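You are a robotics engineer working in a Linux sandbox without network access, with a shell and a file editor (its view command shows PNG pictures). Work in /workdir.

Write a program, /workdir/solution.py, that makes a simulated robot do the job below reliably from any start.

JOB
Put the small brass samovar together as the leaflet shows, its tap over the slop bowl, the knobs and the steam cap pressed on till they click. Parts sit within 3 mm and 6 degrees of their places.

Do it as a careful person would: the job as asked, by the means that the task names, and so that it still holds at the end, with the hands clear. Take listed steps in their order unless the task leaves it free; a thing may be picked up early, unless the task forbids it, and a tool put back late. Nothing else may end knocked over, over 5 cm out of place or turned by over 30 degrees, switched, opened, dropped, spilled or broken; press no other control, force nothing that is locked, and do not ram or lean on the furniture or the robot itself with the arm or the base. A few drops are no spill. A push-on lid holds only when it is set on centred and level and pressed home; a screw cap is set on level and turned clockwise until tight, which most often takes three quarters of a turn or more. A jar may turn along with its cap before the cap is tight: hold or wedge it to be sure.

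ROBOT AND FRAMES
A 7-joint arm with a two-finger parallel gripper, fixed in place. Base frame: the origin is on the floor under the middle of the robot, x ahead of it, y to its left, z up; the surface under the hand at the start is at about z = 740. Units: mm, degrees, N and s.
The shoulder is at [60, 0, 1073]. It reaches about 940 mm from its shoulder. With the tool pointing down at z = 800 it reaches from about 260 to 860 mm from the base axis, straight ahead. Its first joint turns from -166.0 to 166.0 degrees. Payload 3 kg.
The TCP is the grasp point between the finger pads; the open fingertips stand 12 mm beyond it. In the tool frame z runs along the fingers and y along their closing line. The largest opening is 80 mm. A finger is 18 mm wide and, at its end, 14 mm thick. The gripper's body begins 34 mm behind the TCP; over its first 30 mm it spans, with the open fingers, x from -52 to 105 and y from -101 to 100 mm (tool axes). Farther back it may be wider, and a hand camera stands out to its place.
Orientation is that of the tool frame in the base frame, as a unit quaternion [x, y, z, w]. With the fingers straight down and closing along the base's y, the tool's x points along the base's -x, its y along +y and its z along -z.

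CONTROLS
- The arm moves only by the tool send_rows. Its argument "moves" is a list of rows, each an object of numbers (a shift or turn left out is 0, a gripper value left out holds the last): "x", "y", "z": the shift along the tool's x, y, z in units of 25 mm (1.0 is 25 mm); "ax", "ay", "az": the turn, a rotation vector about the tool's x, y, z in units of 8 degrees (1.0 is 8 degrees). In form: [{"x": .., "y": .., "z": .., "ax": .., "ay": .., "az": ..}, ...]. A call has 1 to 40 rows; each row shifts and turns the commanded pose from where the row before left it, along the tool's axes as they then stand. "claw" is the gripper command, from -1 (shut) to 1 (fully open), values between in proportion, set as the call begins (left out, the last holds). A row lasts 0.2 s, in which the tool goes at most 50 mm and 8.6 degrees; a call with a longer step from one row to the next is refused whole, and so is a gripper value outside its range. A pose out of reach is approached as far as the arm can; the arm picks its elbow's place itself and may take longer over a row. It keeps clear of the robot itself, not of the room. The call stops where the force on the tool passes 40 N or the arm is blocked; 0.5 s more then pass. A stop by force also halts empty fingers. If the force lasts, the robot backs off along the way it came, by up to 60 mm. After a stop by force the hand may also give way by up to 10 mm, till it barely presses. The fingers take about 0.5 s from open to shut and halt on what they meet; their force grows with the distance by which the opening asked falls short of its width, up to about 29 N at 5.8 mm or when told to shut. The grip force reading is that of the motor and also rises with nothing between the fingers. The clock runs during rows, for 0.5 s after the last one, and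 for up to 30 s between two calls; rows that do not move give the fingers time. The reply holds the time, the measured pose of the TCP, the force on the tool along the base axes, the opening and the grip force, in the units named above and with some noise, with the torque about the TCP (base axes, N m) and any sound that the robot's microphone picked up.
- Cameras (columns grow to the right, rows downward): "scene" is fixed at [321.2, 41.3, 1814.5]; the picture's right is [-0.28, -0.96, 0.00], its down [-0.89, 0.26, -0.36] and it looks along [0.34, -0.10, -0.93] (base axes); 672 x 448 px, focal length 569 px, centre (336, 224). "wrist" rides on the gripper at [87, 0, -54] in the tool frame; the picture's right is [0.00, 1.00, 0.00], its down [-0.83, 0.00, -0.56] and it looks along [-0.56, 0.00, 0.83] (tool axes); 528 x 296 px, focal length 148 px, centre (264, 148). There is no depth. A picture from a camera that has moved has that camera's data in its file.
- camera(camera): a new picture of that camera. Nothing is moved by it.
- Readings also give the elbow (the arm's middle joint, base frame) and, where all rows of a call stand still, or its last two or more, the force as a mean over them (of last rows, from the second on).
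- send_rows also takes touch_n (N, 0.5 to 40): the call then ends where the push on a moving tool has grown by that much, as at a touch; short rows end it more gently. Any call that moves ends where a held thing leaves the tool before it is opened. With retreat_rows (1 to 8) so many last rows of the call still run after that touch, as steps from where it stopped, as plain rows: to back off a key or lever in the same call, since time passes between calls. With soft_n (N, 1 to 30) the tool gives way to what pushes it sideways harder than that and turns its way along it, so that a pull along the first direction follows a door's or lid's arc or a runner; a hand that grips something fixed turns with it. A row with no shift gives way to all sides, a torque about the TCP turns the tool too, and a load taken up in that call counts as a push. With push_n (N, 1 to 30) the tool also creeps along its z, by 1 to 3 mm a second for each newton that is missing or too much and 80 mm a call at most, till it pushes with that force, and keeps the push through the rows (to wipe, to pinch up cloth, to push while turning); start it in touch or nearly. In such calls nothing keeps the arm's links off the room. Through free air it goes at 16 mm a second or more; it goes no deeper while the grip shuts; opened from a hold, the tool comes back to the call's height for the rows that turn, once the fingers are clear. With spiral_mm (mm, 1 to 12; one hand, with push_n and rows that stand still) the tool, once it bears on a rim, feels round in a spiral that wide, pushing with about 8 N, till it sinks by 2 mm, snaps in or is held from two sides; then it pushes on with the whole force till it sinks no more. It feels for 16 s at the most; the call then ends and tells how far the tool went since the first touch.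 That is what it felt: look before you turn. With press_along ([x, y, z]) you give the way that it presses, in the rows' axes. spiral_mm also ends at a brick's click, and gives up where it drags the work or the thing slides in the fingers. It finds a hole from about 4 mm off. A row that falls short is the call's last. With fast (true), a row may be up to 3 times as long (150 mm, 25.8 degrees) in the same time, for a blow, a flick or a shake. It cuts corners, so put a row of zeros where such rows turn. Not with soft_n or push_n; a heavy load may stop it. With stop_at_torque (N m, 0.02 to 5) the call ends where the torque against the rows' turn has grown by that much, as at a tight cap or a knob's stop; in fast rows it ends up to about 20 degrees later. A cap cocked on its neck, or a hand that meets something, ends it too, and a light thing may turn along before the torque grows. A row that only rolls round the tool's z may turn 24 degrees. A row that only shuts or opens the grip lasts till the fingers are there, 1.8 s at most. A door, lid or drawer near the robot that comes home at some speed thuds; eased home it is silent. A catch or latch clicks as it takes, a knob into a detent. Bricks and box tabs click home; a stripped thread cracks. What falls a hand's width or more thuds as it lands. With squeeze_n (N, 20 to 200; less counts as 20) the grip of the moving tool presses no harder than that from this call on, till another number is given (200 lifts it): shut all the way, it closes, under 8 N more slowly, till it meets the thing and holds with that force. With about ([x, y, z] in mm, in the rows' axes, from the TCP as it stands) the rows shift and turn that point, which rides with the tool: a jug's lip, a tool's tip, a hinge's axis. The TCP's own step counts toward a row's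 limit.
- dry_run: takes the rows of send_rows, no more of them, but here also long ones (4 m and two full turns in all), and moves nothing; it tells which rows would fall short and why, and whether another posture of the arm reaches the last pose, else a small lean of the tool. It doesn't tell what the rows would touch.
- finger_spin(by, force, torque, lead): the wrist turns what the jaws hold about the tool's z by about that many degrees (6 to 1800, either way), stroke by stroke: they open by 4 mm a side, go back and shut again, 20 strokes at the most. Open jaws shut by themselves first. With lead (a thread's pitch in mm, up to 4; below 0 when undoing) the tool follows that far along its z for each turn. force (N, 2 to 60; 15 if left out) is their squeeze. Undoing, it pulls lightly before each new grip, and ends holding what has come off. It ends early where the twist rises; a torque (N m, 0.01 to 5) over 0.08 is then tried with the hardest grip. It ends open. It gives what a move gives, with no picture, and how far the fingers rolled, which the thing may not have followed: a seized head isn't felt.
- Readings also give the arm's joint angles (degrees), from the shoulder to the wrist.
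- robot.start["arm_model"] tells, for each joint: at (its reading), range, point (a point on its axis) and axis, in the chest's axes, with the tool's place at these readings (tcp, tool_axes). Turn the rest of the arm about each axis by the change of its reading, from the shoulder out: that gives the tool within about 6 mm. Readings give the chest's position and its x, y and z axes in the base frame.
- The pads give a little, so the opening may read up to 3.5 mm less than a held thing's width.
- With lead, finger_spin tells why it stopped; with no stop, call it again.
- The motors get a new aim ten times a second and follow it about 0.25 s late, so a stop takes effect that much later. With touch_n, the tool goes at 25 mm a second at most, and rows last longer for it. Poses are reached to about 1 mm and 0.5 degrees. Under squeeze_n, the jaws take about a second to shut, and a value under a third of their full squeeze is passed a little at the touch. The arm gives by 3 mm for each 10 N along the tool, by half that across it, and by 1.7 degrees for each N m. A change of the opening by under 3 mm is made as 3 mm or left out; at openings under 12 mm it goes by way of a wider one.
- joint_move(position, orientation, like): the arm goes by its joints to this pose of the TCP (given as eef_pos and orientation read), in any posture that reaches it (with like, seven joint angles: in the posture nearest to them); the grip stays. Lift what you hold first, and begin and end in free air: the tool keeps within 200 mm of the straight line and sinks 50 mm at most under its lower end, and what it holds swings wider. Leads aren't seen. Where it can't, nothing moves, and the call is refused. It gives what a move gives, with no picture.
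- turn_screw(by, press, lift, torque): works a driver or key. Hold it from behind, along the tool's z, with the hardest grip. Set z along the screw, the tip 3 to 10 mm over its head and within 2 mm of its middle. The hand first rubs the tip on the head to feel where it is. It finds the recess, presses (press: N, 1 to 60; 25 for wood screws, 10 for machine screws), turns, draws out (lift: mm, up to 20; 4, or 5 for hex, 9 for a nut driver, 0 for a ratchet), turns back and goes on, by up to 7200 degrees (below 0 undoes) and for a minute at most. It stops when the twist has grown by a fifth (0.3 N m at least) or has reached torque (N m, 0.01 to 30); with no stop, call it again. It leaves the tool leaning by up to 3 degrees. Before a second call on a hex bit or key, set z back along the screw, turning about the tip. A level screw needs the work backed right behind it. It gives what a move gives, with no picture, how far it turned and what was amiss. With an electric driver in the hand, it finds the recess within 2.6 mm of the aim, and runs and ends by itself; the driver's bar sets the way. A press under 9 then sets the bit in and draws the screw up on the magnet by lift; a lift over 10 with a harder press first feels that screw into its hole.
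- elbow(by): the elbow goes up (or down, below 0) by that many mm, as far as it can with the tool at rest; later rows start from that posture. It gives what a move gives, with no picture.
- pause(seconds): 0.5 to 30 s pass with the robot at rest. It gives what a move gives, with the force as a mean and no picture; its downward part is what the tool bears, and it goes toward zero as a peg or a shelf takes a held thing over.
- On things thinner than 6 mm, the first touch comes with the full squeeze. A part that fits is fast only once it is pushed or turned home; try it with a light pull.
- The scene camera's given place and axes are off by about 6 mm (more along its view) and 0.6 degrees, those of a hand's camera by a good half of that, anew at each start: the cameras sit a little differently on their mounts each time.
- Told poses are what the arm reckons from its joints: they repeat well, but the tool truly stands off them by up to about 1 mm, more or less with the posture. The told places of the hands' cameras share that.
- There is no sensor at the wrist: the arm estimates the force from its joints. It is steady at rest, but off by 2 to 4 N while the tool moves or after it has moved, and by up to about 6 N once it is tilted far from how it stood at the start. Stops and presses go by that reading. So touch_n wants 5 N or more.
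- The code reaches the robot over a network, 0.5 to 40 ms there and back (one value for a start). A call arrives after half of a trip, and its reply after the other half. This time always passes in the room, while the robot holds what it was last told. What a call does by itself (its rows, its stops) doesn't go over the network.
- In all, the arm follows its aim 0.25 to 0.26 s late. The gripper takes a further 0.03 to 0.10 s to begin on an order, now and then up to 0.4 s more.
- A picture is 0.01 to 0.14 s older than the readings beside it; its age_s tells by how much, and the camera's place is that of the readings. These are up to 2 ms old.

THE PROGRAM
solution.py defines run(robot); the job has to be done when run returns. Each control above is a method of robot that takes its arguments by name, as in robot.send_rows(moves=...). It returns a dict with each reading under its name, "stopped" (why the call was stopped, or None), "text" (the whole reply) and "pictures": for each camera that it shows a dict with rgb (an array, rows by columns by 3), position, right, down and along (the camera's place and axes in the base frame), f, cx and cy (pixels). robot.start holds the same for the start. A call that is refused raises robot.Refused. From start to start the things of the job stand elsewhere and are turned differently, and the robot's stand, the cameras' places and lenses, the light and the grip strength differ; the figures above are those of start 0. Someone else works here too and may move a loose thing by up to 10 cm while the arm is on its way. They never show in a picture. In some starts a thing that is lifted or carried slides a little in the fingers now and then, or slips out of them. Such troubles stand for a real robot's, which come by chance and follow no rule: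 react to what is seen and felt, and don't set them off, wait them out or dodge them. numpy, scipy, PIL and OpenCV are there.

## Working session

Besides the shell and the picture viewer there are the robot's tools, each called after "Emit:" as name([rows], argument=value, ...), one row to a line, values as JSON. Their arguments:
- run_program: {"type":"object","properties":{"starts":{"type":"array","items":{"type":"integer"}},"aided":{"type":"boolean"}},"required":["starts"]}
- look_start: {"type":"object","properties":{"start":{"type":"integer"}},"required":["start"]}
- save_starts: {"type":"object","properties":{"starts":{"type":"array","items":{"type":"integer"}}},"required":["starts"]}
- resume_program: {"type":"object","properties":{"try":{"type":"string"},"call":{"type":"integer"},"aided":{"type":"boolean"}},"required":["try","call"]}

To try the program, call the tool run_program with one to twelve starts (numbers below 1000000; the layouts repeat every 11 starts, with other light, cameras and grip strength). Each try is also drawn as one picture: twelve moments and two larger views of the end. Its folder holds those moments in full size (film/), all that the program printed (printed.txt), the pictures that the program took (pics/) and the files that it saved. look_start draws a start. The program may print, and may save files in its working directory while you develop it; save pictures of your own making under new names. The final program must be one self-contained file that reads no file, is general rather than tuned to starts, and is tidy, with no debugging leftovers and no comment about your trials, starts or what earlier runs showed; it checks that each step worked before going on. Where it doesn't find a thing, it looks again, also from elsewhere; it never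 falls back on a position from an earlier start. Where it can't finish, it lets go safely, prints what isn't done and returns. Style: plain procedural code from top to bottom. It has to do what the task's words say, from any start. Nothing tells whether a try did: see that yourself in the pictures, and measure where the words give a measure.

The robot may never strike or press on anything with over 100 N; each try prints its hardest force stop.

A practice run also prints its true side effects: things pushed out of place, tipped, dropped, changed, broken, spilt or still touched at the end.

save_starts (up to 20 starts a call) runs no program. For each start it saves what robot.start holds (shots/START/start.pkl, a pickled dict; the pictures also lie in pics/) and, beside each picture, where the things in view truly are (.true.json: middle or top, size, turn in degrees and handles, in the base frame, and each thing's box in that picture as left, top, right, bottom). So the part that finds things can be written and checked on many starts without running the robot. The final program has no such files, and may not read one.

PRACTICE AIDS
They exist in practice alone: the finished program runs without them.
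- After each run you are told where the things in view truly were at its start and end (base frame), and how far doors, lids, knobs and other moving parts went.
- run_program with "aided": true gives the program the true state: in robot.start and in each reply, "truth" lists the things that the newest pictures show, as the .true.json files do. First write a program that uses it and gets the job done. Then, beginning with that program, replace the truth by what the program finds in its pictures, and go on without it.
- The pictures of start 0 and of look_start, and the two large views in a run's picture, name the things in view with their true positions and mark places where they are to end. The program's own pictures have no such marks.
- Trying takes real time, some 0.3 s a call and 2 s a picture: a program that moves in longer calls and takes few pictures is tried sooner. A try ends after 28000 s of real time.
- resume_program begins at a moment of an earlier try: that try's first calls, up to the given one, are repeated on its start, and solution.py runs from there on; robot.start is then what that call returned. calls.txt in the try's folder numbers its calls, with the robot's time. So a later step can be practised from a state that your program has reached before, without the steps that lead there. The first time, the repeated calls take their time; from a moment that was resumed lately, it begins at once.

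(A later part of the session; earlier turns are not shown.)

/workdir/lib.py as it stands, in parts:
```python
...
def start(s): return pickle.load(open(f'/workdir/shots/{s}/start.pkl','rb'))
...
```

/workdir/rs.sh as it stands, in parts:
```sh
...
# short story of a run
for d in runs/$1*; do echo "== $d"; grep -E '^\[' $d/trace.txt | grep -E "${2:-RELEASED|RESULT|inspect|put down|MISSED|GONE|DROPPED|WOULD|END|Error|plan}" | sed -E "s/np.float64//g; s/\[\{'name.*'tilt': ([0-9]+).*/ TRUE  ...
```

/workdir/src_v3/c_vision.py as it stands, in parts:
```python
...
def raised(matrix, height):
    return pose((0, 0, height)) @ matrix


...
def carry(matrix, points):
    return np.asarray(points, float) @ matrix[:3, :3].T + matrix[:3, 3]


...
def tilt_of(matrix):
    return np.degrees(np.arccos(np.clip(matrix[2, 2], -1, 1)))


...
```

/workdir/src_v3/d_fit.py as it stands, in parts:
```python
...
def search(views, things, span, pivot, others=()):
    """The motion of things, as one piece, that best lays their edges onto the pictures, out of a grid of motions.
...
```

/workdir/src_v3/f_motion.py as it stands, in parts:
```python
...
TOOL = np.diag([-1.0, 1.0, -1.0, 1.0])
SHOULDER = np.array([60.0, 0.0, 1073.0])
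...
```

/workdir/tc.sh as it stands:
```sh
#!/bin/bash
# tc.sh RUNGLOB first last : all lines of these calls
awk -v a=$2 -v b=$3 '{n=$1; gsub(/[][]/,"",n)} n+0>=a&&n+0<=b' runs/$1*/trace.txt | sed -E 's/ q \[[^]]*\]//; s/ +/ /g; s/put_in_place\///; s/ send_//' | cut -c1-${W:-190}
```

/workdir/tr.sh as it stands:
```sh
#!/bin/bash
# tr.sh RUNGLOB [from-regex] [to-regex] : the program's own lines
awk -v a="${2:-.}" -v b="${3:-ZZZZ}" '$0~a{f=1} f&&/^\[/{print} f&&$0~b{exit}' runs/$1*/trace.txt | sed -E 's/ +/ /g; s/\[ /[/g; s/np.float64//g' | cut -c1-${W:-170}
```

Emit:
run_program(starts=[1,2,3,5,6,7], aided=true)

```text
start 1: the program ran to its end; ended at 643 s after 355 calls; force stops 0; side effects: none; picture: runs/026_start1/film.png
truly, at the start (base frame, mm): samovar stand middle [792.0, 18.0, 753.0], turned -85.0 degrees; slop bowl middle [617.0, 101.0, 753.0], turned -71.0 degrees; ash cup middle [498.0, 184.0, 751.0], turned -65.0 degrees; draught collar middle [481.0, 264.0, 762.0], turned -114.0 degrees; fire grate middle [609.0, 349.0, 751.0], turned -123.0 degrees; samovar body middle [793.0, 219.0, 788.0], turned -87.0 degrees; fire tube middle [733.0, 405.0, 808.0], turned -71.0 degrees; tap key middle [505.0, -29.0, 772.0], turned -117.0 degrees; rim ring middle [838.0, -194.0, 748.0], turned -81.0 degrees; brass lid middle [845.0, -346.0, 753.0], turned -89.0 degrees; samovar crown middle [611.0, -96.0, 760.0], turned -69.0 degrees; flowered teapot middle [679.0, -257.0, 768.0], turned -104.0 degrees; leaf sieve middle [730.0, -368.0, 760.0], turned -87.0 degrees; china lid middle [496.0, -366.0, 754.0], turned -59.0 degrees; lid knob middle [495.0, -136.0, 751.0], turned -74.0 degrees; lid knob middle [601.0, -225.0, 751.0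], turned -73.0 degrees
truly, at the end (base frame, mm): samovar stand middle [792.0, 18.0, 753.0], turned -85.0 degrees; slop bowl middle [725.0, 12.0, 757.0], turned -81.0 degrees; draught collar middle [829.0, 21.0, 778.0], turned -138.0 degrees; samovar body middle [803.0, 18.0, 838.0], turned -85.0 degrees; tap key middle [744.0, 13.0, 842.0], turned -87.0 degrees; rim ring middle [828.0, 21.0, 887.0], turned -151.0 degrees; brass lid middle [828.0, 21.0, 903.0], turned -85.0 degrees; samovar crown middle [829.0, 20.0, 936.0], turned -48.0 degrees; flowered teapot middle [829.0, 20.0, 974.0], turned -85.0 degrees; leaf sieve middle [828.0, 20.0, 992.0], turned -52.0 degrees; china lid middle [827.0, 20.0, 1019.0], turned -9.0 degrees; lid knob middle [824.0, 62.0, 912.0], turned -129.0 degrees; lid knob middle [831.0, -20.0, 912.0], turned -128.0 degrees; key block middle [505.0, -30.0, 753.0], turned -117.0 degrees

start 2: the program ran to its end; ended at 596 s after 340 calls; force stops 0; side effects: none; picture: runs/026_start2/film.png
truly, at the start (base frame, mm): samovar stand middle [771.0, -14.0, 753.0], turned -92.0 degrees; slop bowl middle [531.0, 25.0, 753.0], turned -62.0 degrees; ash cup middle [503.0, 168.0, 751.0], turned -87.0 degrees; draught collar middle [536.0, 309.0, 762.0], turned -99.0 degrees; fire grate middle [499.0, 399.0, 751.0], turned -126.0 degrees; samovar body middle [738.0, 225.0, 788.0], turned -87.0 degrees; fire tube middle [898.0, 268.0, 808.0], turned -101.0 degrees; tap key middle [591.0, -123.0, 772.0], turned -81.0 degrees; rim ring middle [831.0, -190.0, 748.0], turned -82.0 degrees; brass lid middle [801.0, -343.0, 753.0], turned -80.0 degrees; samovar crown middle [698.0, -146.0, 760.0], turned -89.0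 degrees; flowered teapot middle [656.0, -285.0, 768.0], turned -91.0 degrees; leaf sieve middle [682.0, -390.0, 760.0], turned -81.0 degrees; china lid middle [497.0, -284.0, 754.0], turned -67.0 degrees; lid knob middle [497.0, -101.0, 751.0], turned -126.0 degrees; lid knob middle [534.0, -222.0, 751.0], turned -94.0 degrees
truly, at the end (base frame, mm): samovar stand middle [771.0, -14.0, 753.0], turned -92.0 degrees; slop bowl middle [703.0, -12.0, 757.0], turned -64.0 degrees; draught collar middle [808.0, -15.0, 778.0], turned -131.0 degrees; samovar body middle [782.0, -13.0, 838.0], turned -92.0 degrees; tap key middle [725.0, -11.0, 842.0], turned -93.0 degrees; rim ring middle [809.0, -15.0, 887.0], turned -24.0 degrees; brass lid middle [809.0, -16.0, 903.0], turned -93.0 degrees; samovar crown middle [809.0, -15.0, 936.0], turned -91.0 degrees; flowered teapot middle [808.0, -15.0, 974.0], turned -93.0 degrees; leaf sieve middle [807.0, -15.0, 992.0], turned -47.0 degrees; china lid middle [807.0, -15.0, 1019.0], turned -40.0 degrees; lid knob middle [806.0, -57.0, 912.0], turned 173.0 degrees; lid knob middle [811.0, 25.0, 912.0], turned -21.0 degrees; key block middle [591.0, -123.0, 753.0], turned -81.0 degrees

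start 3: the program ran to its end; ended at 716 s after 388 calls; force stops 0; side effects: none; picture: runs/026_start3/film.png
truly, at the start (base frame, mm): samovar stand middle [751.0, 9.0, 753.0], turned -87.0 degrees; slop bowl middle [570.0, 50.0, 753.0], turned -83.0 degrees; ash cup middle [670.0, 196.0, 751.0], turned -93.0 degrees; draught collar middle [511.0, 278.0, 762.0], turned -102.0 degrees; fire grate middle [641.0, 348.0, 751.0], turned -67.0 degrees; samovar body middle [817.0, 228.0, 788.0], turned -98.0 degrees; fire tube middle [697.0, 420.0, 808.0], turned -101.0 degrees; tap key middle [568.0, -79.0, 772.0], turned -112.0 degrees; rim ring middle [845.0, -158.0, 748.0], turned -100.0 degrees; brass lid middle [839.0, -352.0, 753.0], turned -105.0 degrees; samovar crown middle [705.0, -131.0, 760.0], turned -88.0 degrees; flowered teapot middle [698.0, -272.0, 768.0], turned -100.0 degrees; leaf sieve middle [703.0, -416.0, 760.0], turned -119.0 degrees; china lid middle [475.0, -342.0, 754.0], turned -63.0 degrees; lid knob middle [554.0, -140.0, 751.0], turned -95.0 degrees; lid knob middle [573.0, -287.0, 751.0], turned -75.0 degrees
truly, at the end (base frame, mm): samovar stand middle [751.0, 9.0, 753.0], turned -87.0 degrees; slop bowl middle [683.0, 5.0, 757.0], turned -80.0 degrees; draught collar middle [787.0, 12.0, 778.0], turned -120.0 degrees; samovar body middle [762.0, 6.0, 838.0], turned -74.0 degrees; fire tube middle [787.0, 13.0, 861.0], turned -116.0 degrees; tap key middle [707.0, -10.0, 842.0], turned -70.0 degrees; rim ring middle [761.0, 237.0, 748.0], turned -54.0 degrees; brass lid middle [839.0, -352.0, 753.0], turned -105.0 degrees; samovar crown middle [705.0, -131.0, 760.0], turned -88.0 degrees; flowered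 teapot middle [698.0, -272.0, 768.0], turned -100.0 degrees; leaf sieve middle [703.0, -416.0, 760.0], turned -119.0 degrees; china lid middle [475.0, -342.0, 754.0], turned -63.0 degrees; lid knob middle [554.0, -140.0, 751.0], turned -95.0 degrees; lid knob middle [573.0, -287.0, 751.0], turned -75.0 degrees; steam cap middle [647.0, -176.0, 749.0], turned -77.0 degrees; key block middle [568.0, -79.0, 753.0], turned -112.0 degrees
Not done: ring, lid, steam cap, knob, second knob, crown, teapot, sieve, china lid

start 5: the program ran to its end; ended at 577 s after 346 calls; force stops 0; side effects: none; picture: runs/026_start5/film.png
truly, at the start (base frame, mm): samovar stand middle [693.0, 6.0, 753.0], turned -92.0 degrees; slop bowl middle [527.0, 55.0, 753.0], turned -68.0 degrees; ash cup middle [611.0, 184.0, 751.0], turned -119.0 degrees; draught collar middle [486.0, 268.0, 762.0], turned -78.0 degrees; fire grate middle [637.0, 361.0, 751.0], turned -92.0 degrees; samovar body middle [759.0, 207.0, 788.0], turned -110.0 degrees; fire tube middle [750.0, 437.0, 808.0], turned -88.0 degrees; tap key middle [513.0, -41.0, 772.0], turned -84.0 degrees; rim ring middle [825.0, -171.0, 748.0], turned -104.0 degrees; brass lid middle [856.0, -336.0, 753.0], turned -98.0 degrees; samovar crown middle [644.0, -133.0, 760.0], turned -92.0 degrees; flowered teapot middle [649.0, -249.0, 768.0], turned -88.0 degrees; leaf sieve middle [709.0, -427.0, 760.0], turned -121.0 degrees; china lid middle [461.0, -360.0, 754.0], turned -64.0 degrees; lid knob middle [543.0, -229.0, 751.0], turned -88.0 degrees; lid knob middle [479.0, -174.0, 751.0], turned -106.0 degrees
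truly, at the end (base frame, mm): samovar stand middle [693.0, 6.0, 753.0], turned -92.0 degrees; slop bowl middle [624.0, 9.0, 757.0], turned -101.0 degrees; draught collar middle [729.0, 3.0, 778.0], turned -94.0 degrees; samovar body middle [703.0, 3.0, 838.0], turned -88.0 degrees; tap key middle [645.0, 1.0, 842.0], turned -78.0 degrees; rim ring middle [728.0, 4.0, 887.0], turned -105.0 degrees; brass lid middle [729.0, 4.0, 903.0], turned -90.0 degrees; samovar crown middle [730.0, 2.0, 936.0], turned -138.0 degrees; flowered teapot middle [731.0, 2.0, 974.0], turned -90.0 degrees; leaf sieve middle [732.0, 1.0, 992.0], turned -91.0 degrees; china lid middle [732.0, 1.0, 1019.0], turned -19.0 degrees; lid knob middle [729.0, 45.0, 912.0], turned 16.0 degrees; lid knob middle [729.0, -37.0, 912.0], turned 180.0 degrees; key block middle [513.0, -41.0, 753.0], turned -84.0 degrees

start 6: the program ran to its end; ended at 598 s after 345 calls; force stops 0; side effects: none; picture: runs/026_start6/film.png
truly, at the start (base frame, mm): samovar stand middle [756.0, -12.0, 753.0], turned -91.0 degrees; slop bowl middle [620.0, 121.0, 753.0], turned -82.0 degrees; ash cup middle [628.0, 247.0, 751.0], turned -94.0 degrees; draught collar middle [489.0, 246.0, 762.0], turned -67.0 degrees; fire grate middle [498.0, 382.0, 751.0], turned -72.0 degrees; samovar body middle [786.0, 225.0, 788.0], turned -80.0 degrees; fire tube middle [831.0, 391.0, 808.0], turned -107.0 degrees; tap key middle [526.0, 17.0, 772.0], turned -114.0 degrees; rim ring middle [805.0, -186.0, 748.0], turned -95.0 degrees; brass lid middle [834.0, -335.0, 753.0], turned -113.0 degrees; samovar crown middle [671.0, -145.0, 760.0], turned -95.0 degrees; flowered teapot middle [657.0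, -260.0, 768.0], turned -101.0 degrees; leaf sieve middle [705.0, -403.0, 760.0], turned -69.0 degrees; china lid middle [484.0, -274.0, 754.0], turned -125.0 degrees; lid knob middle [577.0, -126.0, 751.0], turned -67.0 degrees; lid knob middle [573.0, -205.0, 751.0], turned -97.0 degrees
truly, at the end (base frame, mm): samovar stand middle [756.0, -12.0, 753.0], turned -91.0 degrees; slop bowl middle [688.0, -11.0, 757.0], turned -99.0 degrees; samovar body middle [766.0, -12.0, 838.0], turned -91.0 degrees; tap key middle [708.0, -11.0, 842.0], turned -86.0 degrees; rim ring middle [791.0, -13.0, 887.0], turned -156.0 degrees; brass lid middle [792.0, -13.0, 903.0], turned -91.0 degrees; samovar crown middle [792.0, -13.0, 936.0], turned -126.0 degrees; flowered teapot middle [792.0, -14.0, 974.0], turned -90.0 degrees; leaf sieve middle [792.0, -15.0, 992.0], turned -39.0 degrees; china lid middle [793.0, -15.0, 1019.0], turned -97.0 degrees; lid knob middle [791.0, -54.0, 912.0], turned 23.0 degrees; lid knob middle [793.0, 28.0, 912.0], turned 8.0 degrees; samovar leaflet middle [1028.0, -30.0, 873.0], turned -89.0 degrees; key block middle [526.0, 17.0, 753.0], turned -114.0 degrees

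start 7: the program ran to its end; ended at 601 s after 344 calls; force stops 0; side effects: none; picture: runs/026_start7/film.png
truly, at the start (base frame, mm): samovar stand middle [745.0, 4.0, 753.0], turned -88.0 degrees; slop bowl middle [542.0, 121.0, 753.0], turned -114.0 degrees; ash cup middle [636.0, 200.0, 751.0], turned -72.0 degrees; draught collar middle [524.0, 323.0, 762.0], turned -69.0 degrees; fire grate middle [568.0, 411.0, 751.0], turned -63.0 degrees; samovar body middle [791.0, 227.0, 788.0], turned -79.0 degrees; fire tube middle [709.0, 390.0, 808.0], turned -65.0 degrees; tap key middle [515.0, -46.0, 772.0], turned -103.0 degrees; rim ring middle [835.0, -212.0, 748.0], turned -78.0 degrees; brass lid middle [836.0, -355.0, 753.0], turned -86.0 degrees; samovar crown middle [628.0, -123.0, 760.0], turned -98.0 degrees; flowered teapot middle [655.0, -256.0, 768.0], turned -94.0 degrees; leaf sieve middle [700.0, -397.0, 760.0], turned -118.0 degrees; china lid middle [523.0, -349.0, 754.0], turned -114.0 degrees; lid knob middle [543.0, -142.0, 751.0], turned -80.0 degrees; lid knob middle [485.0, -150.0, 751.0], turned -98.0 degrees
truly, at the end (base frame, mm): samovar stand middle [764.0, -9.0, 753.0], turned -76.0 degrees; slop bowl middle [697.0, -26.0, 757.0], turned -130.0 degrees; draught collar middle [800.0, -1.0, 778.0], turned -106.0 degrees; samovar body middle [775.0, -8.0, 838.0], turned -76.0 degrees; tap key middle [719.0, -22.0, 842.0], turned -75.0 degrees; rim ring middle [799.0, -2.0, 887.0], turned 11.0 degrees; brass lid middle [799.0, -3.0, 903.0], turned -79.0 degrees; samovar crown middle [799.0, -1.0, 936.0], turned -99.0 degrees; flowered teapot middle [800.0, 0.0, 974.0], turned -76.0 degrees; leaf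 sieve middle [799.0, -1.0, 992.0], turned -89.0 degrees; china lid middle [800.0, -1.0, 1019.0], turned -84.0 degrees; lid knob middle [807.0, -43.0, 912.0], turned -141.0 degrees; lid knob middle [791.0, 38.0, 912.0], turned -159.0 degrees; key block middle [515.0, -46.0, 753.0], turned -103.0 degrees
```

```bash
cd /workdir; ls runs/026_start3; W=150 ./tr.sh 026_start3 'plan body' | grep -vE '  fit |in sight' | sed -E "s/\[\{'name[^}]*'centre': (\[[^]]*\])[^}]*'tilt': ([0-9]+).*/ TRUE \1 t\2/; s/\[\{'name.*//" | head -90
```

```text
calls.txt
film
film.png
log.pkl
pics
printed.txt
room.pkl
solution.py
trace.txt
[84] plan body 113 [('1.90', '[842.8 224.6 832.1] yaw 7 tilt 8', 0, 73.8)]
[86] fit body match 0.31 loose 0.35 [-0.7 0.1 -0.2 0.2 0.8 0. ]
[86] sight body [842. 224.4 740. ] yaw -8 tilt 0 match 0.31 shape 0.87 err [-0.7 -0. 0. ] 0.4
[88] fit body match 0.29 loose 0.34 [-0.2 -0.2 -0.2 -0.2 0.7 0. ]
[88] sight body [841.8 224.2 740. ] yaw -8 tilt 0 match 0.29 shape 0.91 err [-0.9 -0.2 0. ] 0.2
[92] gripped body 75.0 match 0.33 [0.4 0.3 -0. -0. 0. 0.5] err [-0. -0.2 0. ] 0.5
[95] held body [-1.1 0.1] across 0.4 match 0.28 [-0.5 0.2 0.7] 0.28
[95] stack [-0.4 -0.1 0.4] match 0.49
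[95] guide collar [-1.9 0.2 0. ] match 0.25 err [-1.7 0.6 0. ]
[97] lowered (0, 0) [-0. 0.3 0.1] -2.1
[101] fit body match 0.34 loose 0.35 [-0.7 0.1 -0.1 0. 0.9 -0. ]
[101] placed body [-0.8 0.5 0. ] match 0.34 err [-0.9 -0.4 0. ] 0.2
[101] plan key 29 [('0.46', '[570.7 -79.2 789. ] yaw 70 tilt 0', 0, 26.7)]
[103] fit key match 0.24 loose 0.26 [-0.5 -0.5 0.2 -0.8 -0. 0.3]
[103] sight key [567.4 -80.5 746. ] yaw 146 tilt 0 match 0.24 shape 0.51 err [-0.6 -1.5 0. ] 168.2
[103] plan key 28 [('0.05', '[567.4 -80.5 789. ] yaw -34 tilt 0', 180, 26.7)]
[105] fit key match 0.35 loose 0.47 [-1.2 1.6 0.3 2.7 2.1 1.7]
[105] sight key [568.3 -79.4 746. ] yaw 154 tilt 0 match 0.35 shape 0.52 err [0.3 -0.4 0. ] 176.4
[105] plan key 29 [('0.02', '[568.3 -79.4 789. ] yaw -26 tilt 0', 180, 26.7)]
[107] fit key match 0.38 loose 0.41 [-1.6 0.7 0.4 1.4 2.1 1.1]
[107] sight key [567.6 -79.6 746. ] yaw 154 tilt 0 match 0.38 shape 0.52 err [-0.4 -0.6 0. ] 176.2
[109] fit key match 0.30 loose 0.38 [-1.2 1.3 0.4 2.4 2.7 2.7]
[109] sight key [568.8 -79.8 746. ] yaw 154 tilt 0 match 0.30 shape 0.56 err [0.8 -0.8 -0. ] 176.3
[113] gripped key 26.5 match 0.36 [-0.4 0.3 -0.8 -0.2 -0.1 0.1] err [0.6 -0.8 -0. ] 176.5
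[116] held key [-0. -0.2] across 0.2 match 0.25 [-1.9 0.8 -2.6] 0.31
[116] TILTED
[116] stack [-0.2 0.4 -0.2] match 0.31
[116] guide body [-0.1 -0.5 -0.9] match 0.29 err [-0.9 -0.9 0. ] -0.7
[118] lowered (0, 0) [0.5 0.1 1.2] 1.4
[122] fit key match 0.34 loose 0.36 [0.3 0.4 -0. 0.7 -0.6 -0.6]
[122] placed key [1. -0.2 0. ] match 0.34 err [0.1 -1.1 0. ] 176.4
[122] plan tube 238 [('0.00', '[698.7 420.8 868. ] yaw 30 tilt 0', 330, 37.8)]
[124] fit tube match 0.29 loose 0.44 [4.3 2. 2. 1.3 -2.8 0. ]
[124] sight tube [700.4 421.3 740. ] yaw -0 tilt 0 match 0.29 shape 0.90 err [3.4 1.3 0. ]
[126] fit tube match 0.27 loose 0.41 [3.7 1.9 2.1 1.6 -2.8 0. ]
[126] sight tube [700.6 421.4 740. ] yaw -0 tilt 0 match 0.27 shape 0.91 err [3.6 1.4 0. ]
[130] gripped tube 37.2 match 0.29 [-0.3 -0.3 0. -0.1 0.1 0.1] err [3.1 1. 0. ]
[134] held tube [-0.6 -2. ] across 2.0 match 0.40 [0.5 -2.1 1.5] 0.41
[134] SLID
[134] stack [0.4 0.4 -0. ] match 0.35
[134] guide body [0.4 0.4 0. ] match 0.39 err [0.5 -0.4 0. ] -0.6
[136] lowered (0, 0) [0.2 0.2 -1.1] -1.0
[140] fit tube match 0.31 loose 0.42 [3.8 2. -0.4 0.9 -1.6 -0. ]
[140] placed tube [-0.5 -0. 0. ] match 0.31 err [0.9 -1.2 0. ]
[140] plan ring 13 [('3.58', '[844.9 -157.8 764.1] yaw 135 tilt 8', 225, 72.6)]
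[142] fit ring match 0.31 loose 0.35 [-0. -0.1 0.8 -0. 0.8 0. ]
[142] sight ring [846.1 -159.9 740. ] yaw -0 tilt 0 match 0.31 shape 0.79 err [1.1 -1.9 0. ]
[144] fit ring match 0.18 loose 0.20 [-0. -0.1 0.9 -0. 0.7 0. ]
[144] sight ring [846.1 -159.9 740. ] yaw -0 tilt 0 match 0.18 shape 0.03 err [-46.9 72.1 0. ]
[144] plan ring 14 [('3.72', '[846.1 -159.9 764.1] yaw 135 tilt 8', 225, 72.6)]
[146] GONE ['ring']
[150] search ring [(0.58, '[892.8 -234.2 740. ] t0 d0'), (0.58, '[890.6 -232.2 757. ] t180 d180')]
[157] fits 0.69 [893.1 -232.7 740. ] t0 d0 | 0.67 [893.3 -232.7 740.3] t1 d179 | 0.50 [892.6 -232.2 757. ] t180 d180
[157] inspect ring at [893. -234.2 748.9] 0.69 [893.1 -232.7 740. ] t0 d0 
[157] plan ring 6 [('7.76', '[893.1 -232.7 765.9] yaw -15 tilt 32', 15, 72.6)]
[161] fit ring match 0.37 loose 0.42 [-0.5 0. 0.8 -0.3 0.2 0. ]
[161] sight ring [894.1 -232.4 740. ] yaw -0 tilt 0 match 0.37 shape 0.87 err [1.1 -0.4 0. ]
[163] fit ring match 0.35 loose 0.38 [-0.1 0. 0.2 -0.2 -0. 0. ]
[163] sight ring [894.1 -232.7 740. ] yaw -0 tilt 0 match 0.35 shape 0.80 err [1.1 -0.7 0. ]
[170] search ring [(0.59, '[891.5 -232.1 757. ] t180 d180'), (0.58, '[892.4 -233.5 740. ] t0 d0')]
[178] fits 0.67 [894. -232.7 740. ] t0 d0 | 0.63 [893.5 -232.6 740.2] t1 d180 | 0.46 [892.7 -232.2 757. ] t180 d180
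[178] inspect ring at [891.2 -232.1 748.1] 0.67 [894. -232.7 740. ] t0 d0 
[178] plan ring 5 [('7.83', '[894. -232.7 765.9] yaw -15 tilt 32', 15, 72.6)]
[181] fit ring match 0.38 loose 0.40 [-0.3 -0. 0.5 -0.3 0.2 0. ]
[181] sight ring [893.7 -232.6 740. ] yaw -0 tilt 0 match 0.38 shape 0.87 err [0.7 -0.6 0. ]
[183] fit ring match 0.34 loose 0.37 [-0.1 0. 0.3 -0.2 0.1 0. ]
[183] sight ring [893.8 -232.5 740. ] yaw -0 tilt 0 match 0.34 shape 0.80 err [0.8 -0.5 0. ]
[190] search ring [(0.59, '[891.1 -232.3 757. ] t180 d180'), (0.59, '[892.3 -233.8 740. ] t0 d0')]
[198] fits 0.67 [893.5 -232.8 740. ] t0 d0 | 0.64 [893.3 -232.9 740.1] t1 d156 | 0.49 [892.9 -232.7 757. ] t180 d180
[198] inspect ring at [890.9 -232.3 748.1] 0.67 [893.5 -232.8 740. ] t0 d0 
[198] plan ring 5 [('7.80', '[893.5 -232.8 765.9] yaw -15 tilt 32', 15, 72.6)]
[202] fit ring match 0.38 loose 0.42 [-0.3 0.1 0.4 -0.4 0.2 0. ]
[202] sight ring [893.9 -232.5 740. ] yaw -0 tilt 0 match 0.38 shape 0.87 err [0.9 -0.5 0. ]
[204] fit ring match 0.34 loose 0.40 [-0.2 0.1 0.3 -0.3 0.1 0. ]
[204] sight ring [893.9 -232.6 740. ] yaw -0 tilt 0 match 0.34 shape 0.80 err [0.9 -0.6 0. ]
[211] search ring [(0.59, '[891.2 -232.3 757. ] t180 d180'), (0.59, '[892.7 -233.8 740. ] t0 d0')]
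[219] fits 0.66 [893.7 -232.7 740. ] t0 d0 | 0.63 [893.4 -232.7 739.9] t1 d166 | 0.47 [892.9 -232.7 757. ] t180 d180
[219] inspect ring at [891. -232.3 748.1] 0.66 [893.7 -232.7 740. ] t0 d0 
[219] plan ring 5 [('7.81', '[893.7 -232.7 765.9] yaw -15 tilt 32', 15, 72.6)]
[222] fit ring match 0.37 loose 0.42 [-0.4 -0. 0.7 -0.4 0.2 0. ]
[222] sight ring [894.1 -232.6 740. ] yaw -0 tilt 0 match 0.37 shape 0.86 err [1.1 -0.6 0. ]
[224] fit ring match 0.35 loose 0.39 [-0.2 0. 0.3 -0.1 -0. 0. ]
[224] sight ring [894.1 -232.5 740. ] yaw -0 tilt 0 match 0.35 shape 0.80 err [1.1 -0.5 0. ]
[231] search ring [(0.6, '[891.1 -232.5 757. ] t180 d180'), (0.58, '[892.3 -233.7 740. ] t0 d0')]
[240] fits 0.52 [893.9 -231.5 740. ] t0 d0 | 0.52 [894. -232.2 740.1] t2 d64 | 0.44 [893.8 -231. 757. ] t180 d180
[240] inspect ring at [890.9 -232.5 748.1] 0.52 [893.9 -231.5 740. ] t0 d0 
[240] plan ring 5 [('7.80', '[893.9 -231.5 765.9] yaw -15 tilt 32', 15, 72.6)]
[243] fit ring match 0.37 loose 0.40 [-0.4 -0. 0.6 -0.2 0.2 0. ]
[243] sight ring [894. -232.4 740. ] yaw -0 tilt 0 match 0.37 shape 0.86 err [1. -0.4 0. ]
[245] fit ring match 0.35 loose 0.38 [-0.1 0. 0.2 -0.2 0. 0. ]
```

```bash
cd /workdir; W=200 ./tc.sh 026_start3 164 167 | grep -v picture; W=150 ./tr.sh 026_start3 '^\[245\]' | grep -vE '  fit |in sight|search|fits' | sed -E "s/\[\{'name[^}]*'centre': (\[[^]]*\])[^}]*'tilt': ([0-9]+).*/ TRUE \1 t\2/; s/\[\{'name.*//" | cut -c1-120| head -60
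```

```text
 [164] install/pick_up t 303.4 [894.5, -233.6, 785.7] F [-0.9, -0.4, 1.4] w 56.0 0.0 ['the forearm leant on something, up to 5 N']
 [165] install/pick_up {'touch_n': 9} t 305.0 [898.6, -238.9, 783.5] F [0.3, -1.9, -0.3] w 56.0 0.0 STOP stopped in row 5: the arm was blocked (forearm on something outside); the commanded pose i ['th
 [166] install/pick_up t 306.1 [898.2, -238.7, 807.3] F [-0.7, -0.6, -0.6] w 56.0 0.0 ['hardest press of base, trunk or arm so far: 43 N']
 [167] install/pick_up/find_again/search_for/look_from/travel t 310.0 [812.9, -209.3, 930.7] F [1.3, -1.4, -1.0] w 56.0 0.0 ['hardest press of base, trunk or arm so far: 43 N']awk: warning: escape sequence `\[' treated as plain `['
awk: warning: escape sequence `\]' treated as plain `]'
```

```bash
cd /workdir; grep -E "forearm|blocked|STOP" runs/026_start3/trace.txt | cut -c1-330 | head -5; grep -c "forearm" runs/026*/trace.txt;  W=130 ./tr.sh 026_start3 '245' | grep -E 'plan|put down|DROP|WOULD|SHORT|lowered|gripped|placed|held|stack|guide' | cut -c1-120| tail -42
```

```text
   [164] install/pick_up send_  t 303.4 [894.5, -233.6, 785.7] F [-0.9, -0.4, 1.4] w 56.0 0.0 q [-10, 75, -10, 53, 19, 22, -10]  ['the forearm leant on something, up to 5 N']
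   [165] install/pick_up send_ {'touch_n': 9} t 305.0 [898.6, -238.9, 783.5] F [0.3, -1.9, -0.3] w 56.0 0.0 q [-10, 77, -10, 49, 18, 22, -9] STOP stopped in row 5: the arm was blocked (forearm on something outside); the commanded pose i ['the forearm leant on something, up to 43 N', 'hardest press of base, trunk or arm so far: 4
   [185] install/pick_up send_ {'touch_n': 9} t 343.0 [897.4, -239.3, 783.2] F [-0.1, -0.9, 0.6] w 56.0 0.1 q [-9, 76, -12, 50, 22, 21, -12] STOP stopped in row 5: the arm was blocked (forearm on something outside); the commanded pose i ['the forearm leant on something, up to 46 N', 'hardest press of base, trunk or arm so far: 4
   [206] install/pick_up send_ {'touch_n': 9} t 381.8 [898.2, -239.1, 782.3] F [-1.4, -1.7, 1.0] w 56.0 0.1 q [-10, 77, -11, 49, 21, 22, -10] STOP stopped in row 5: the arm was blocked (forearm on something outside); the commanded pose i ['the forearm leant on something, up to 44 N', 'hardest press of base, trunk or arm so far: 
   [226] install/pick_up send_ {'touch_n': 9} t 419.9 [896.7, -238.6, 777.2] F [-1.2, -0.8, 1.6] w 56.0 0.0 q [-13, 77, -5, 49, 10, 21, -6]  ['the forearm leant on something, up to 28 N', 'hardest press of base, trunk or arm so far: 46 N']
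runs/026_start1/trace.txt:0
runs/026_start2/trace.txt:0
runs/026_start3/trace.txt:16
runs/026_start5/trace.txt:0
runs/026_start6/trace.txt:0
runs/026_start7/trace.txt:0
[260] plan ring 5 [('7.80', '[893.6 -232.9 765.9] yaw -15 tilt 32', 15, 72.6)]
[282] plan ring 5 [('7.79', '[893.5 -232.8 765.9] yaw -15 tilt 32', 15, 72.6)]
[302] plan ring 5 [('7.80', '[893.6 -233. 765.9] yaw -15 tilt 32', 15, 72.6)]
[322] plan ring 6 [('7.75', '[893.1 -232.7 765.9] yaw -15 tilt 32', 15, 72.6)]
[342] plan ring 5 [('7.80', '[893.6 -232.8 765.9] yaw -15 tilt 32', 15, 72.6)]
[351] gripped ring 75.5 match 0.19 [0.2 -0.6 0.3 0.4 -0.2 0.1] err [0.8 -0.4 0. ]
[355] held ring [-0.2 0.1] across 0.1 match 0.19 [-0.2 -0. 0.2] 0.19
[357] held ring [-0.1 -0. ] across 0.0 match 0.19 [-0.1 -0.2 0.5] 0.20
[359] held ring [-0.1 0. ] across 0.0 match 0.20 [-0.1 -0.1 0.4] 0.20
[361] held ring [0.1 0. ] across 0.0 match 0.19 [0. -0.2 0.5] 0.20
[363] held ring [0.1 0. ] across 0.0 match 0.19 [0. -0.2 0.4] 0.19
[365] held ring [0.1 0. ] across 0.0 match 0.20 [-0.2 -0.2 0.4] 0.21
[367] held ring [0. 0.] across 0.0 match 0.20 [-0.1 -0.1 0.3] 0.20
[369] held ring [-0. 0.1] across 0.1 match 0.20 [-0.1 -0.1 0.4] 0.20
[371] held ring [-0.1 0.1] across 0.1 match 0.20 [-0.2 -0.1 0.4] 0.21
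[373] held ring [0. 0.1] across 0.1 match 0.20 [-0.1 -0. 0.2] 0.20
[373] WOULD NOT GO IN ring [788.7 10.9 899.3] yaw 18 tilt 0
[374] put down ring ('[760. 240. 765.9] yaw 30 tilt 32', 'tilt 0')
[376] held ring [-0. 0.5] across 0.5 match 0.23 [-0.3 0.1 1.4] 0.24
```

View /workdir/runs/026_start3/film.png

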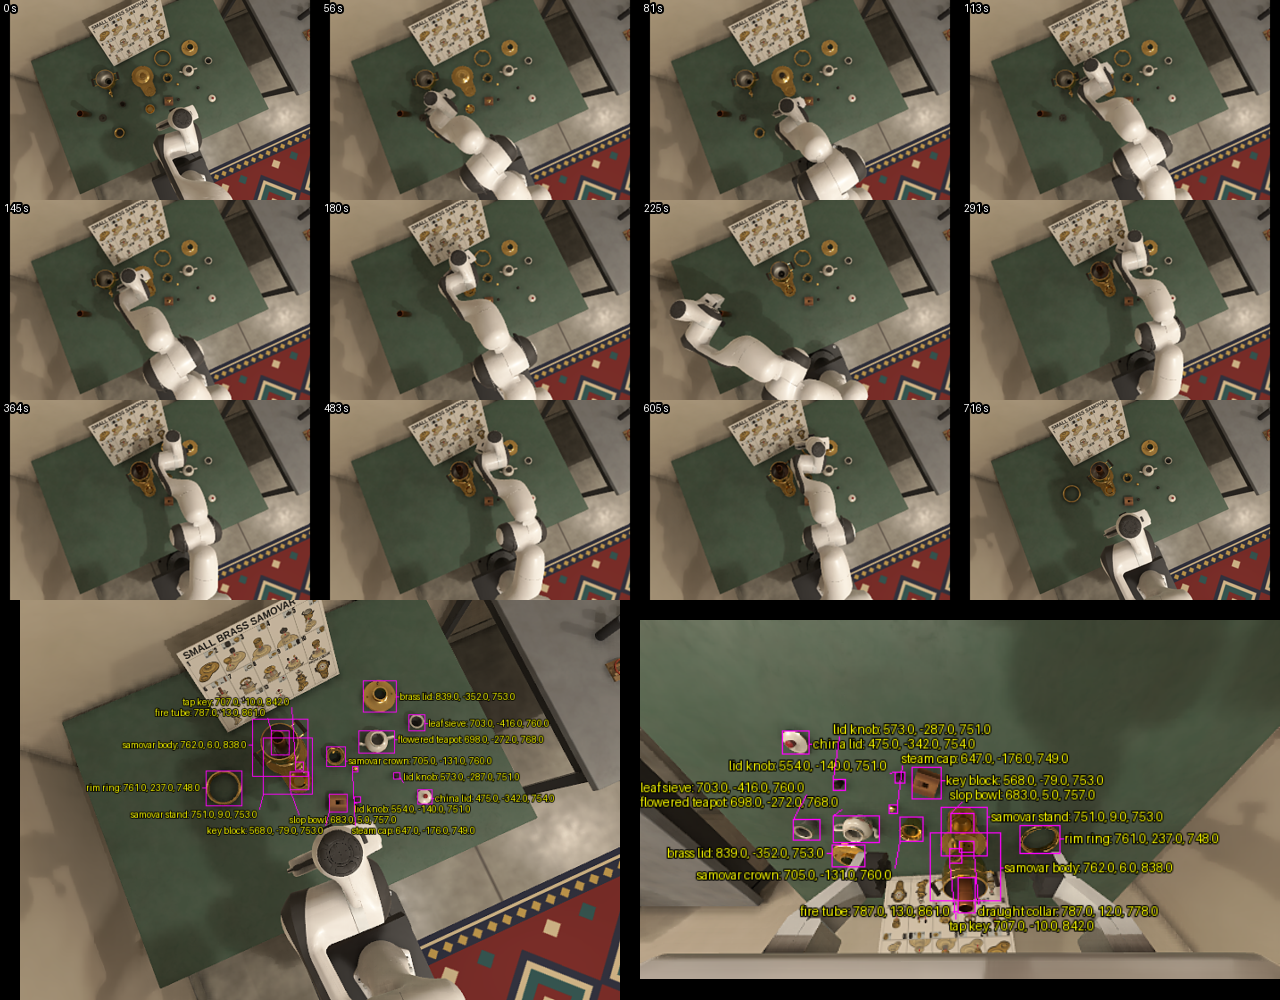

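```bash
cd /workdir; grep -l "leant" runs/*/trace.txt; python3 - <<'E'
import pickle,numpy as np
s=pickle.load(open('shots/0/start.pkl','rb')); m=s['arm_model']
print(m if not isinstance(m,dict) else '\n'.join(f'{k}: {v}' for k,v in m.items()))
E
```

```text
runs/026_start3/trace.txt
at: [-23.4, -31.24, -14.55, 147.91, -8.41, 62.77, -32.06]
range: [[-164.0, 164.0], [-99.0, 99.0], [-164.0, 164.0], [6.0, 174.0], [-164.0, 164.0], [-33.0, 179.0], [-209.0, 119.0]]
point: [[60.0, 0.0, 0.0], [60.0, 0.0, 0.0], [-90.4, 65.1, 270.2], [-36.0, 18.9, 311.6], [278.7, -192.2, 208.4], [278.7, -192.2, 208.4], [353.3, -238.8, 101.4]]
axis: [[0.0, 0.0, 1.0], [0.3971, 0.9178, 0.0], [-0.4759, 0.2059, 0.855], [0.5815, 0.8031, 0.1303], [0.7538, -0.4715, -0.4577], [0.5304, 0.8477, 0.0002], [-0.0001, 0.0003, -1.0]]
slides: [False, False, False, False, False, False, False]
tcp: [353.3, -238.8, 1.4]
tool_axes: [[-1.0, -0.0004, 0.0001], [-0.0004, 1.0, 0.0003], [-0.0001, 0.0003, -1.0]]
```

```bash
cd /workdir; cat > t28.py <<'E'
exec(open('dev.py').read())
M=pickle.load(open('shots/0/start.pkl','rb'))['arm_model']
def fk(q):
    T=np.eye(4); out=[]
    for k in range(7):
        p,a=np.array(M['point'][k]),np.array(M['axis'][k]); out.append((carry(T,p)+(0,0,1073),T[:3,:3]@a))
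        R=np.eye(4); R[:3,:3]=Rotation.from_rotvec(a*(q[k]-M['at'][k]),degrees=True).as_matrix(); R[:3,3]=p-R[:3,:3]@p; T=T@R
    H=np.eye(4); H[:3,:3]=np.array(M['tool_axes']).T; H[:3,3]=M['tcp']
    return out,raised(T@H@TOOL,1073)
def unit(v): return v/np.linalg.norm(v)
def wrist_frame(hand):
    flange=carry(hand,(0,0,207)); wrist=flange-88*unit(flange-SHOULDER)
    for _ in range(3):
        out=wrist-SHOULDER; span=min(np.linalg.norm(out),719)
        left=unit(np.cross((0,0,1),out))
        dip=np.degrees(np.arccos((span**2+393**2-327**2)/(2*393*span)))+12
        along=Rotation.from_rotvec(left*dip,degrees=True).apply(unit(out))
        side=unit(np.cross(hand[:3,2],along)); side*=np.sign(side@left)
        wrist=flange-88*np.cross(side,hand[:3,2])
    return wrist,along,side
rows=[]
for f in glob.glob('runs/02[56]*/trace.txt'):
    for l in open(f):
        m=re.search(r' q (\[[^]]*\])',l)
        if m:
            q=json.loads(m[1]); o,H=fk(q); W,a,s=wrist_frame(H)
            rows.append((tilt_of(H),np.linalg.norm(W-o[4][0]),np.degrees(np.arccos(min(1,a@o[4][1]/np.linalg.norm(o[4][1])))),np.degrees(np.arccos(np.clip(s@o[5][1],-1,1))),*q,o[4][0][2]))
R=np.array(rows)
for lo,hi in((0,3),(3,20),(20,40),(40,90)):
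    r=R[(R[:,0]>=lo)&(R[:,0]<hi)]; print(lo,hi,len(r),'W',np.percentile(r[:,1],[50,95,100]),'f',np.percentile(r[:,2],[50,95,100]),'n',np.percentile(r[:,3],[50,95,100]),'q3',np.percentile(abs(r[:,6]),[50,95,100]),'minWz',r[:,-1].min())
r=R[R[:,0]>45]; print(r[np.argsort(r[:,-1])][:60:4].round())
E
python3 t28.py
```

```text
0 3 1605 W [ 7.2  29.45 70.77] f [ 3.13  9.16 45.84] n [ 4.68 19.26 47.38] q3 [ 10.  42. 162.] minWz 957.0743697296824
3 20 346 W [  4.14  35.99 104.76] f [ 2.05  9.03 18.08] n [ 2.75 23.62 73.06] q3 [  7.  36. 156.] minWz 942.3370029065892
20 40 221 W [ 12.77  85.09 126.17] f [ 3.36 17.63 26.56] n [ 8.35 57.87 91.6 ] q3 [ 10.  54. 124.] minWz 887.7814389670895
40 90 133 W [ 10.12 173.06 175.26] f [ 8.05 56.71 62.59] n [  6.6  159.01 169.64] q3 [ 16.  120.2 140. ] minWz 867.2792942635842
[[ 72. 138.  58. 104.  94.  94. -67. 105.  20. -13.  75. 867.]
 [ 69.  78.  53.  53. 130.  68. -57. 145.  44. -27.  48. 904.]
 [ 62.   3.   3.   2.  11.  57.  -6.  84. -41.  86. -33. 931.]
 [ 79.   8.   6.   5.  69.  70. -14.  59. -27. 121. -34. 936.]
 [ 54. 105.  54.  74. 123.  70. -64. 151.  35.  28.  86. 940.]
 [ 56.   9.   7.   6. -42.  40.  13. 119.  19.  73.  18. 941.]
 [ 54.  15.  11.  10. -15.  46. -22. 109.  33.  85.   1. 945.]
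 [ 55.   1.   2.   1.  34.  28.  -4. 144. -83.  54. -10. 945.]
 [ 70.  10.   7.   6. -43.  54.  14.  89.  20. 101.  24. 946.]
 [ 72.   1.   1.   1.  58.  65.   2.  65. -34. 116. -25. 948.]
 [ 59.  11.   7.   7.  32.  70.  18.  58.  -2. 111.  17. 949.]
 [ 58.   2.   1.   1.  52.  67.  -3.  61.  -7. 109.  -9. 950.]
 [ 70.  11.   7.   7.  24.  52. -15.  92.  18. 109.  -1. 953.]
 [ 80.   9.   6.   6.  69.  67. -15.  62. -27. 122. -35. 955.]
 [ 60.  11.   7.   7.  31.  68.  18.  60.  -1. 112.  18. 960.]]
```

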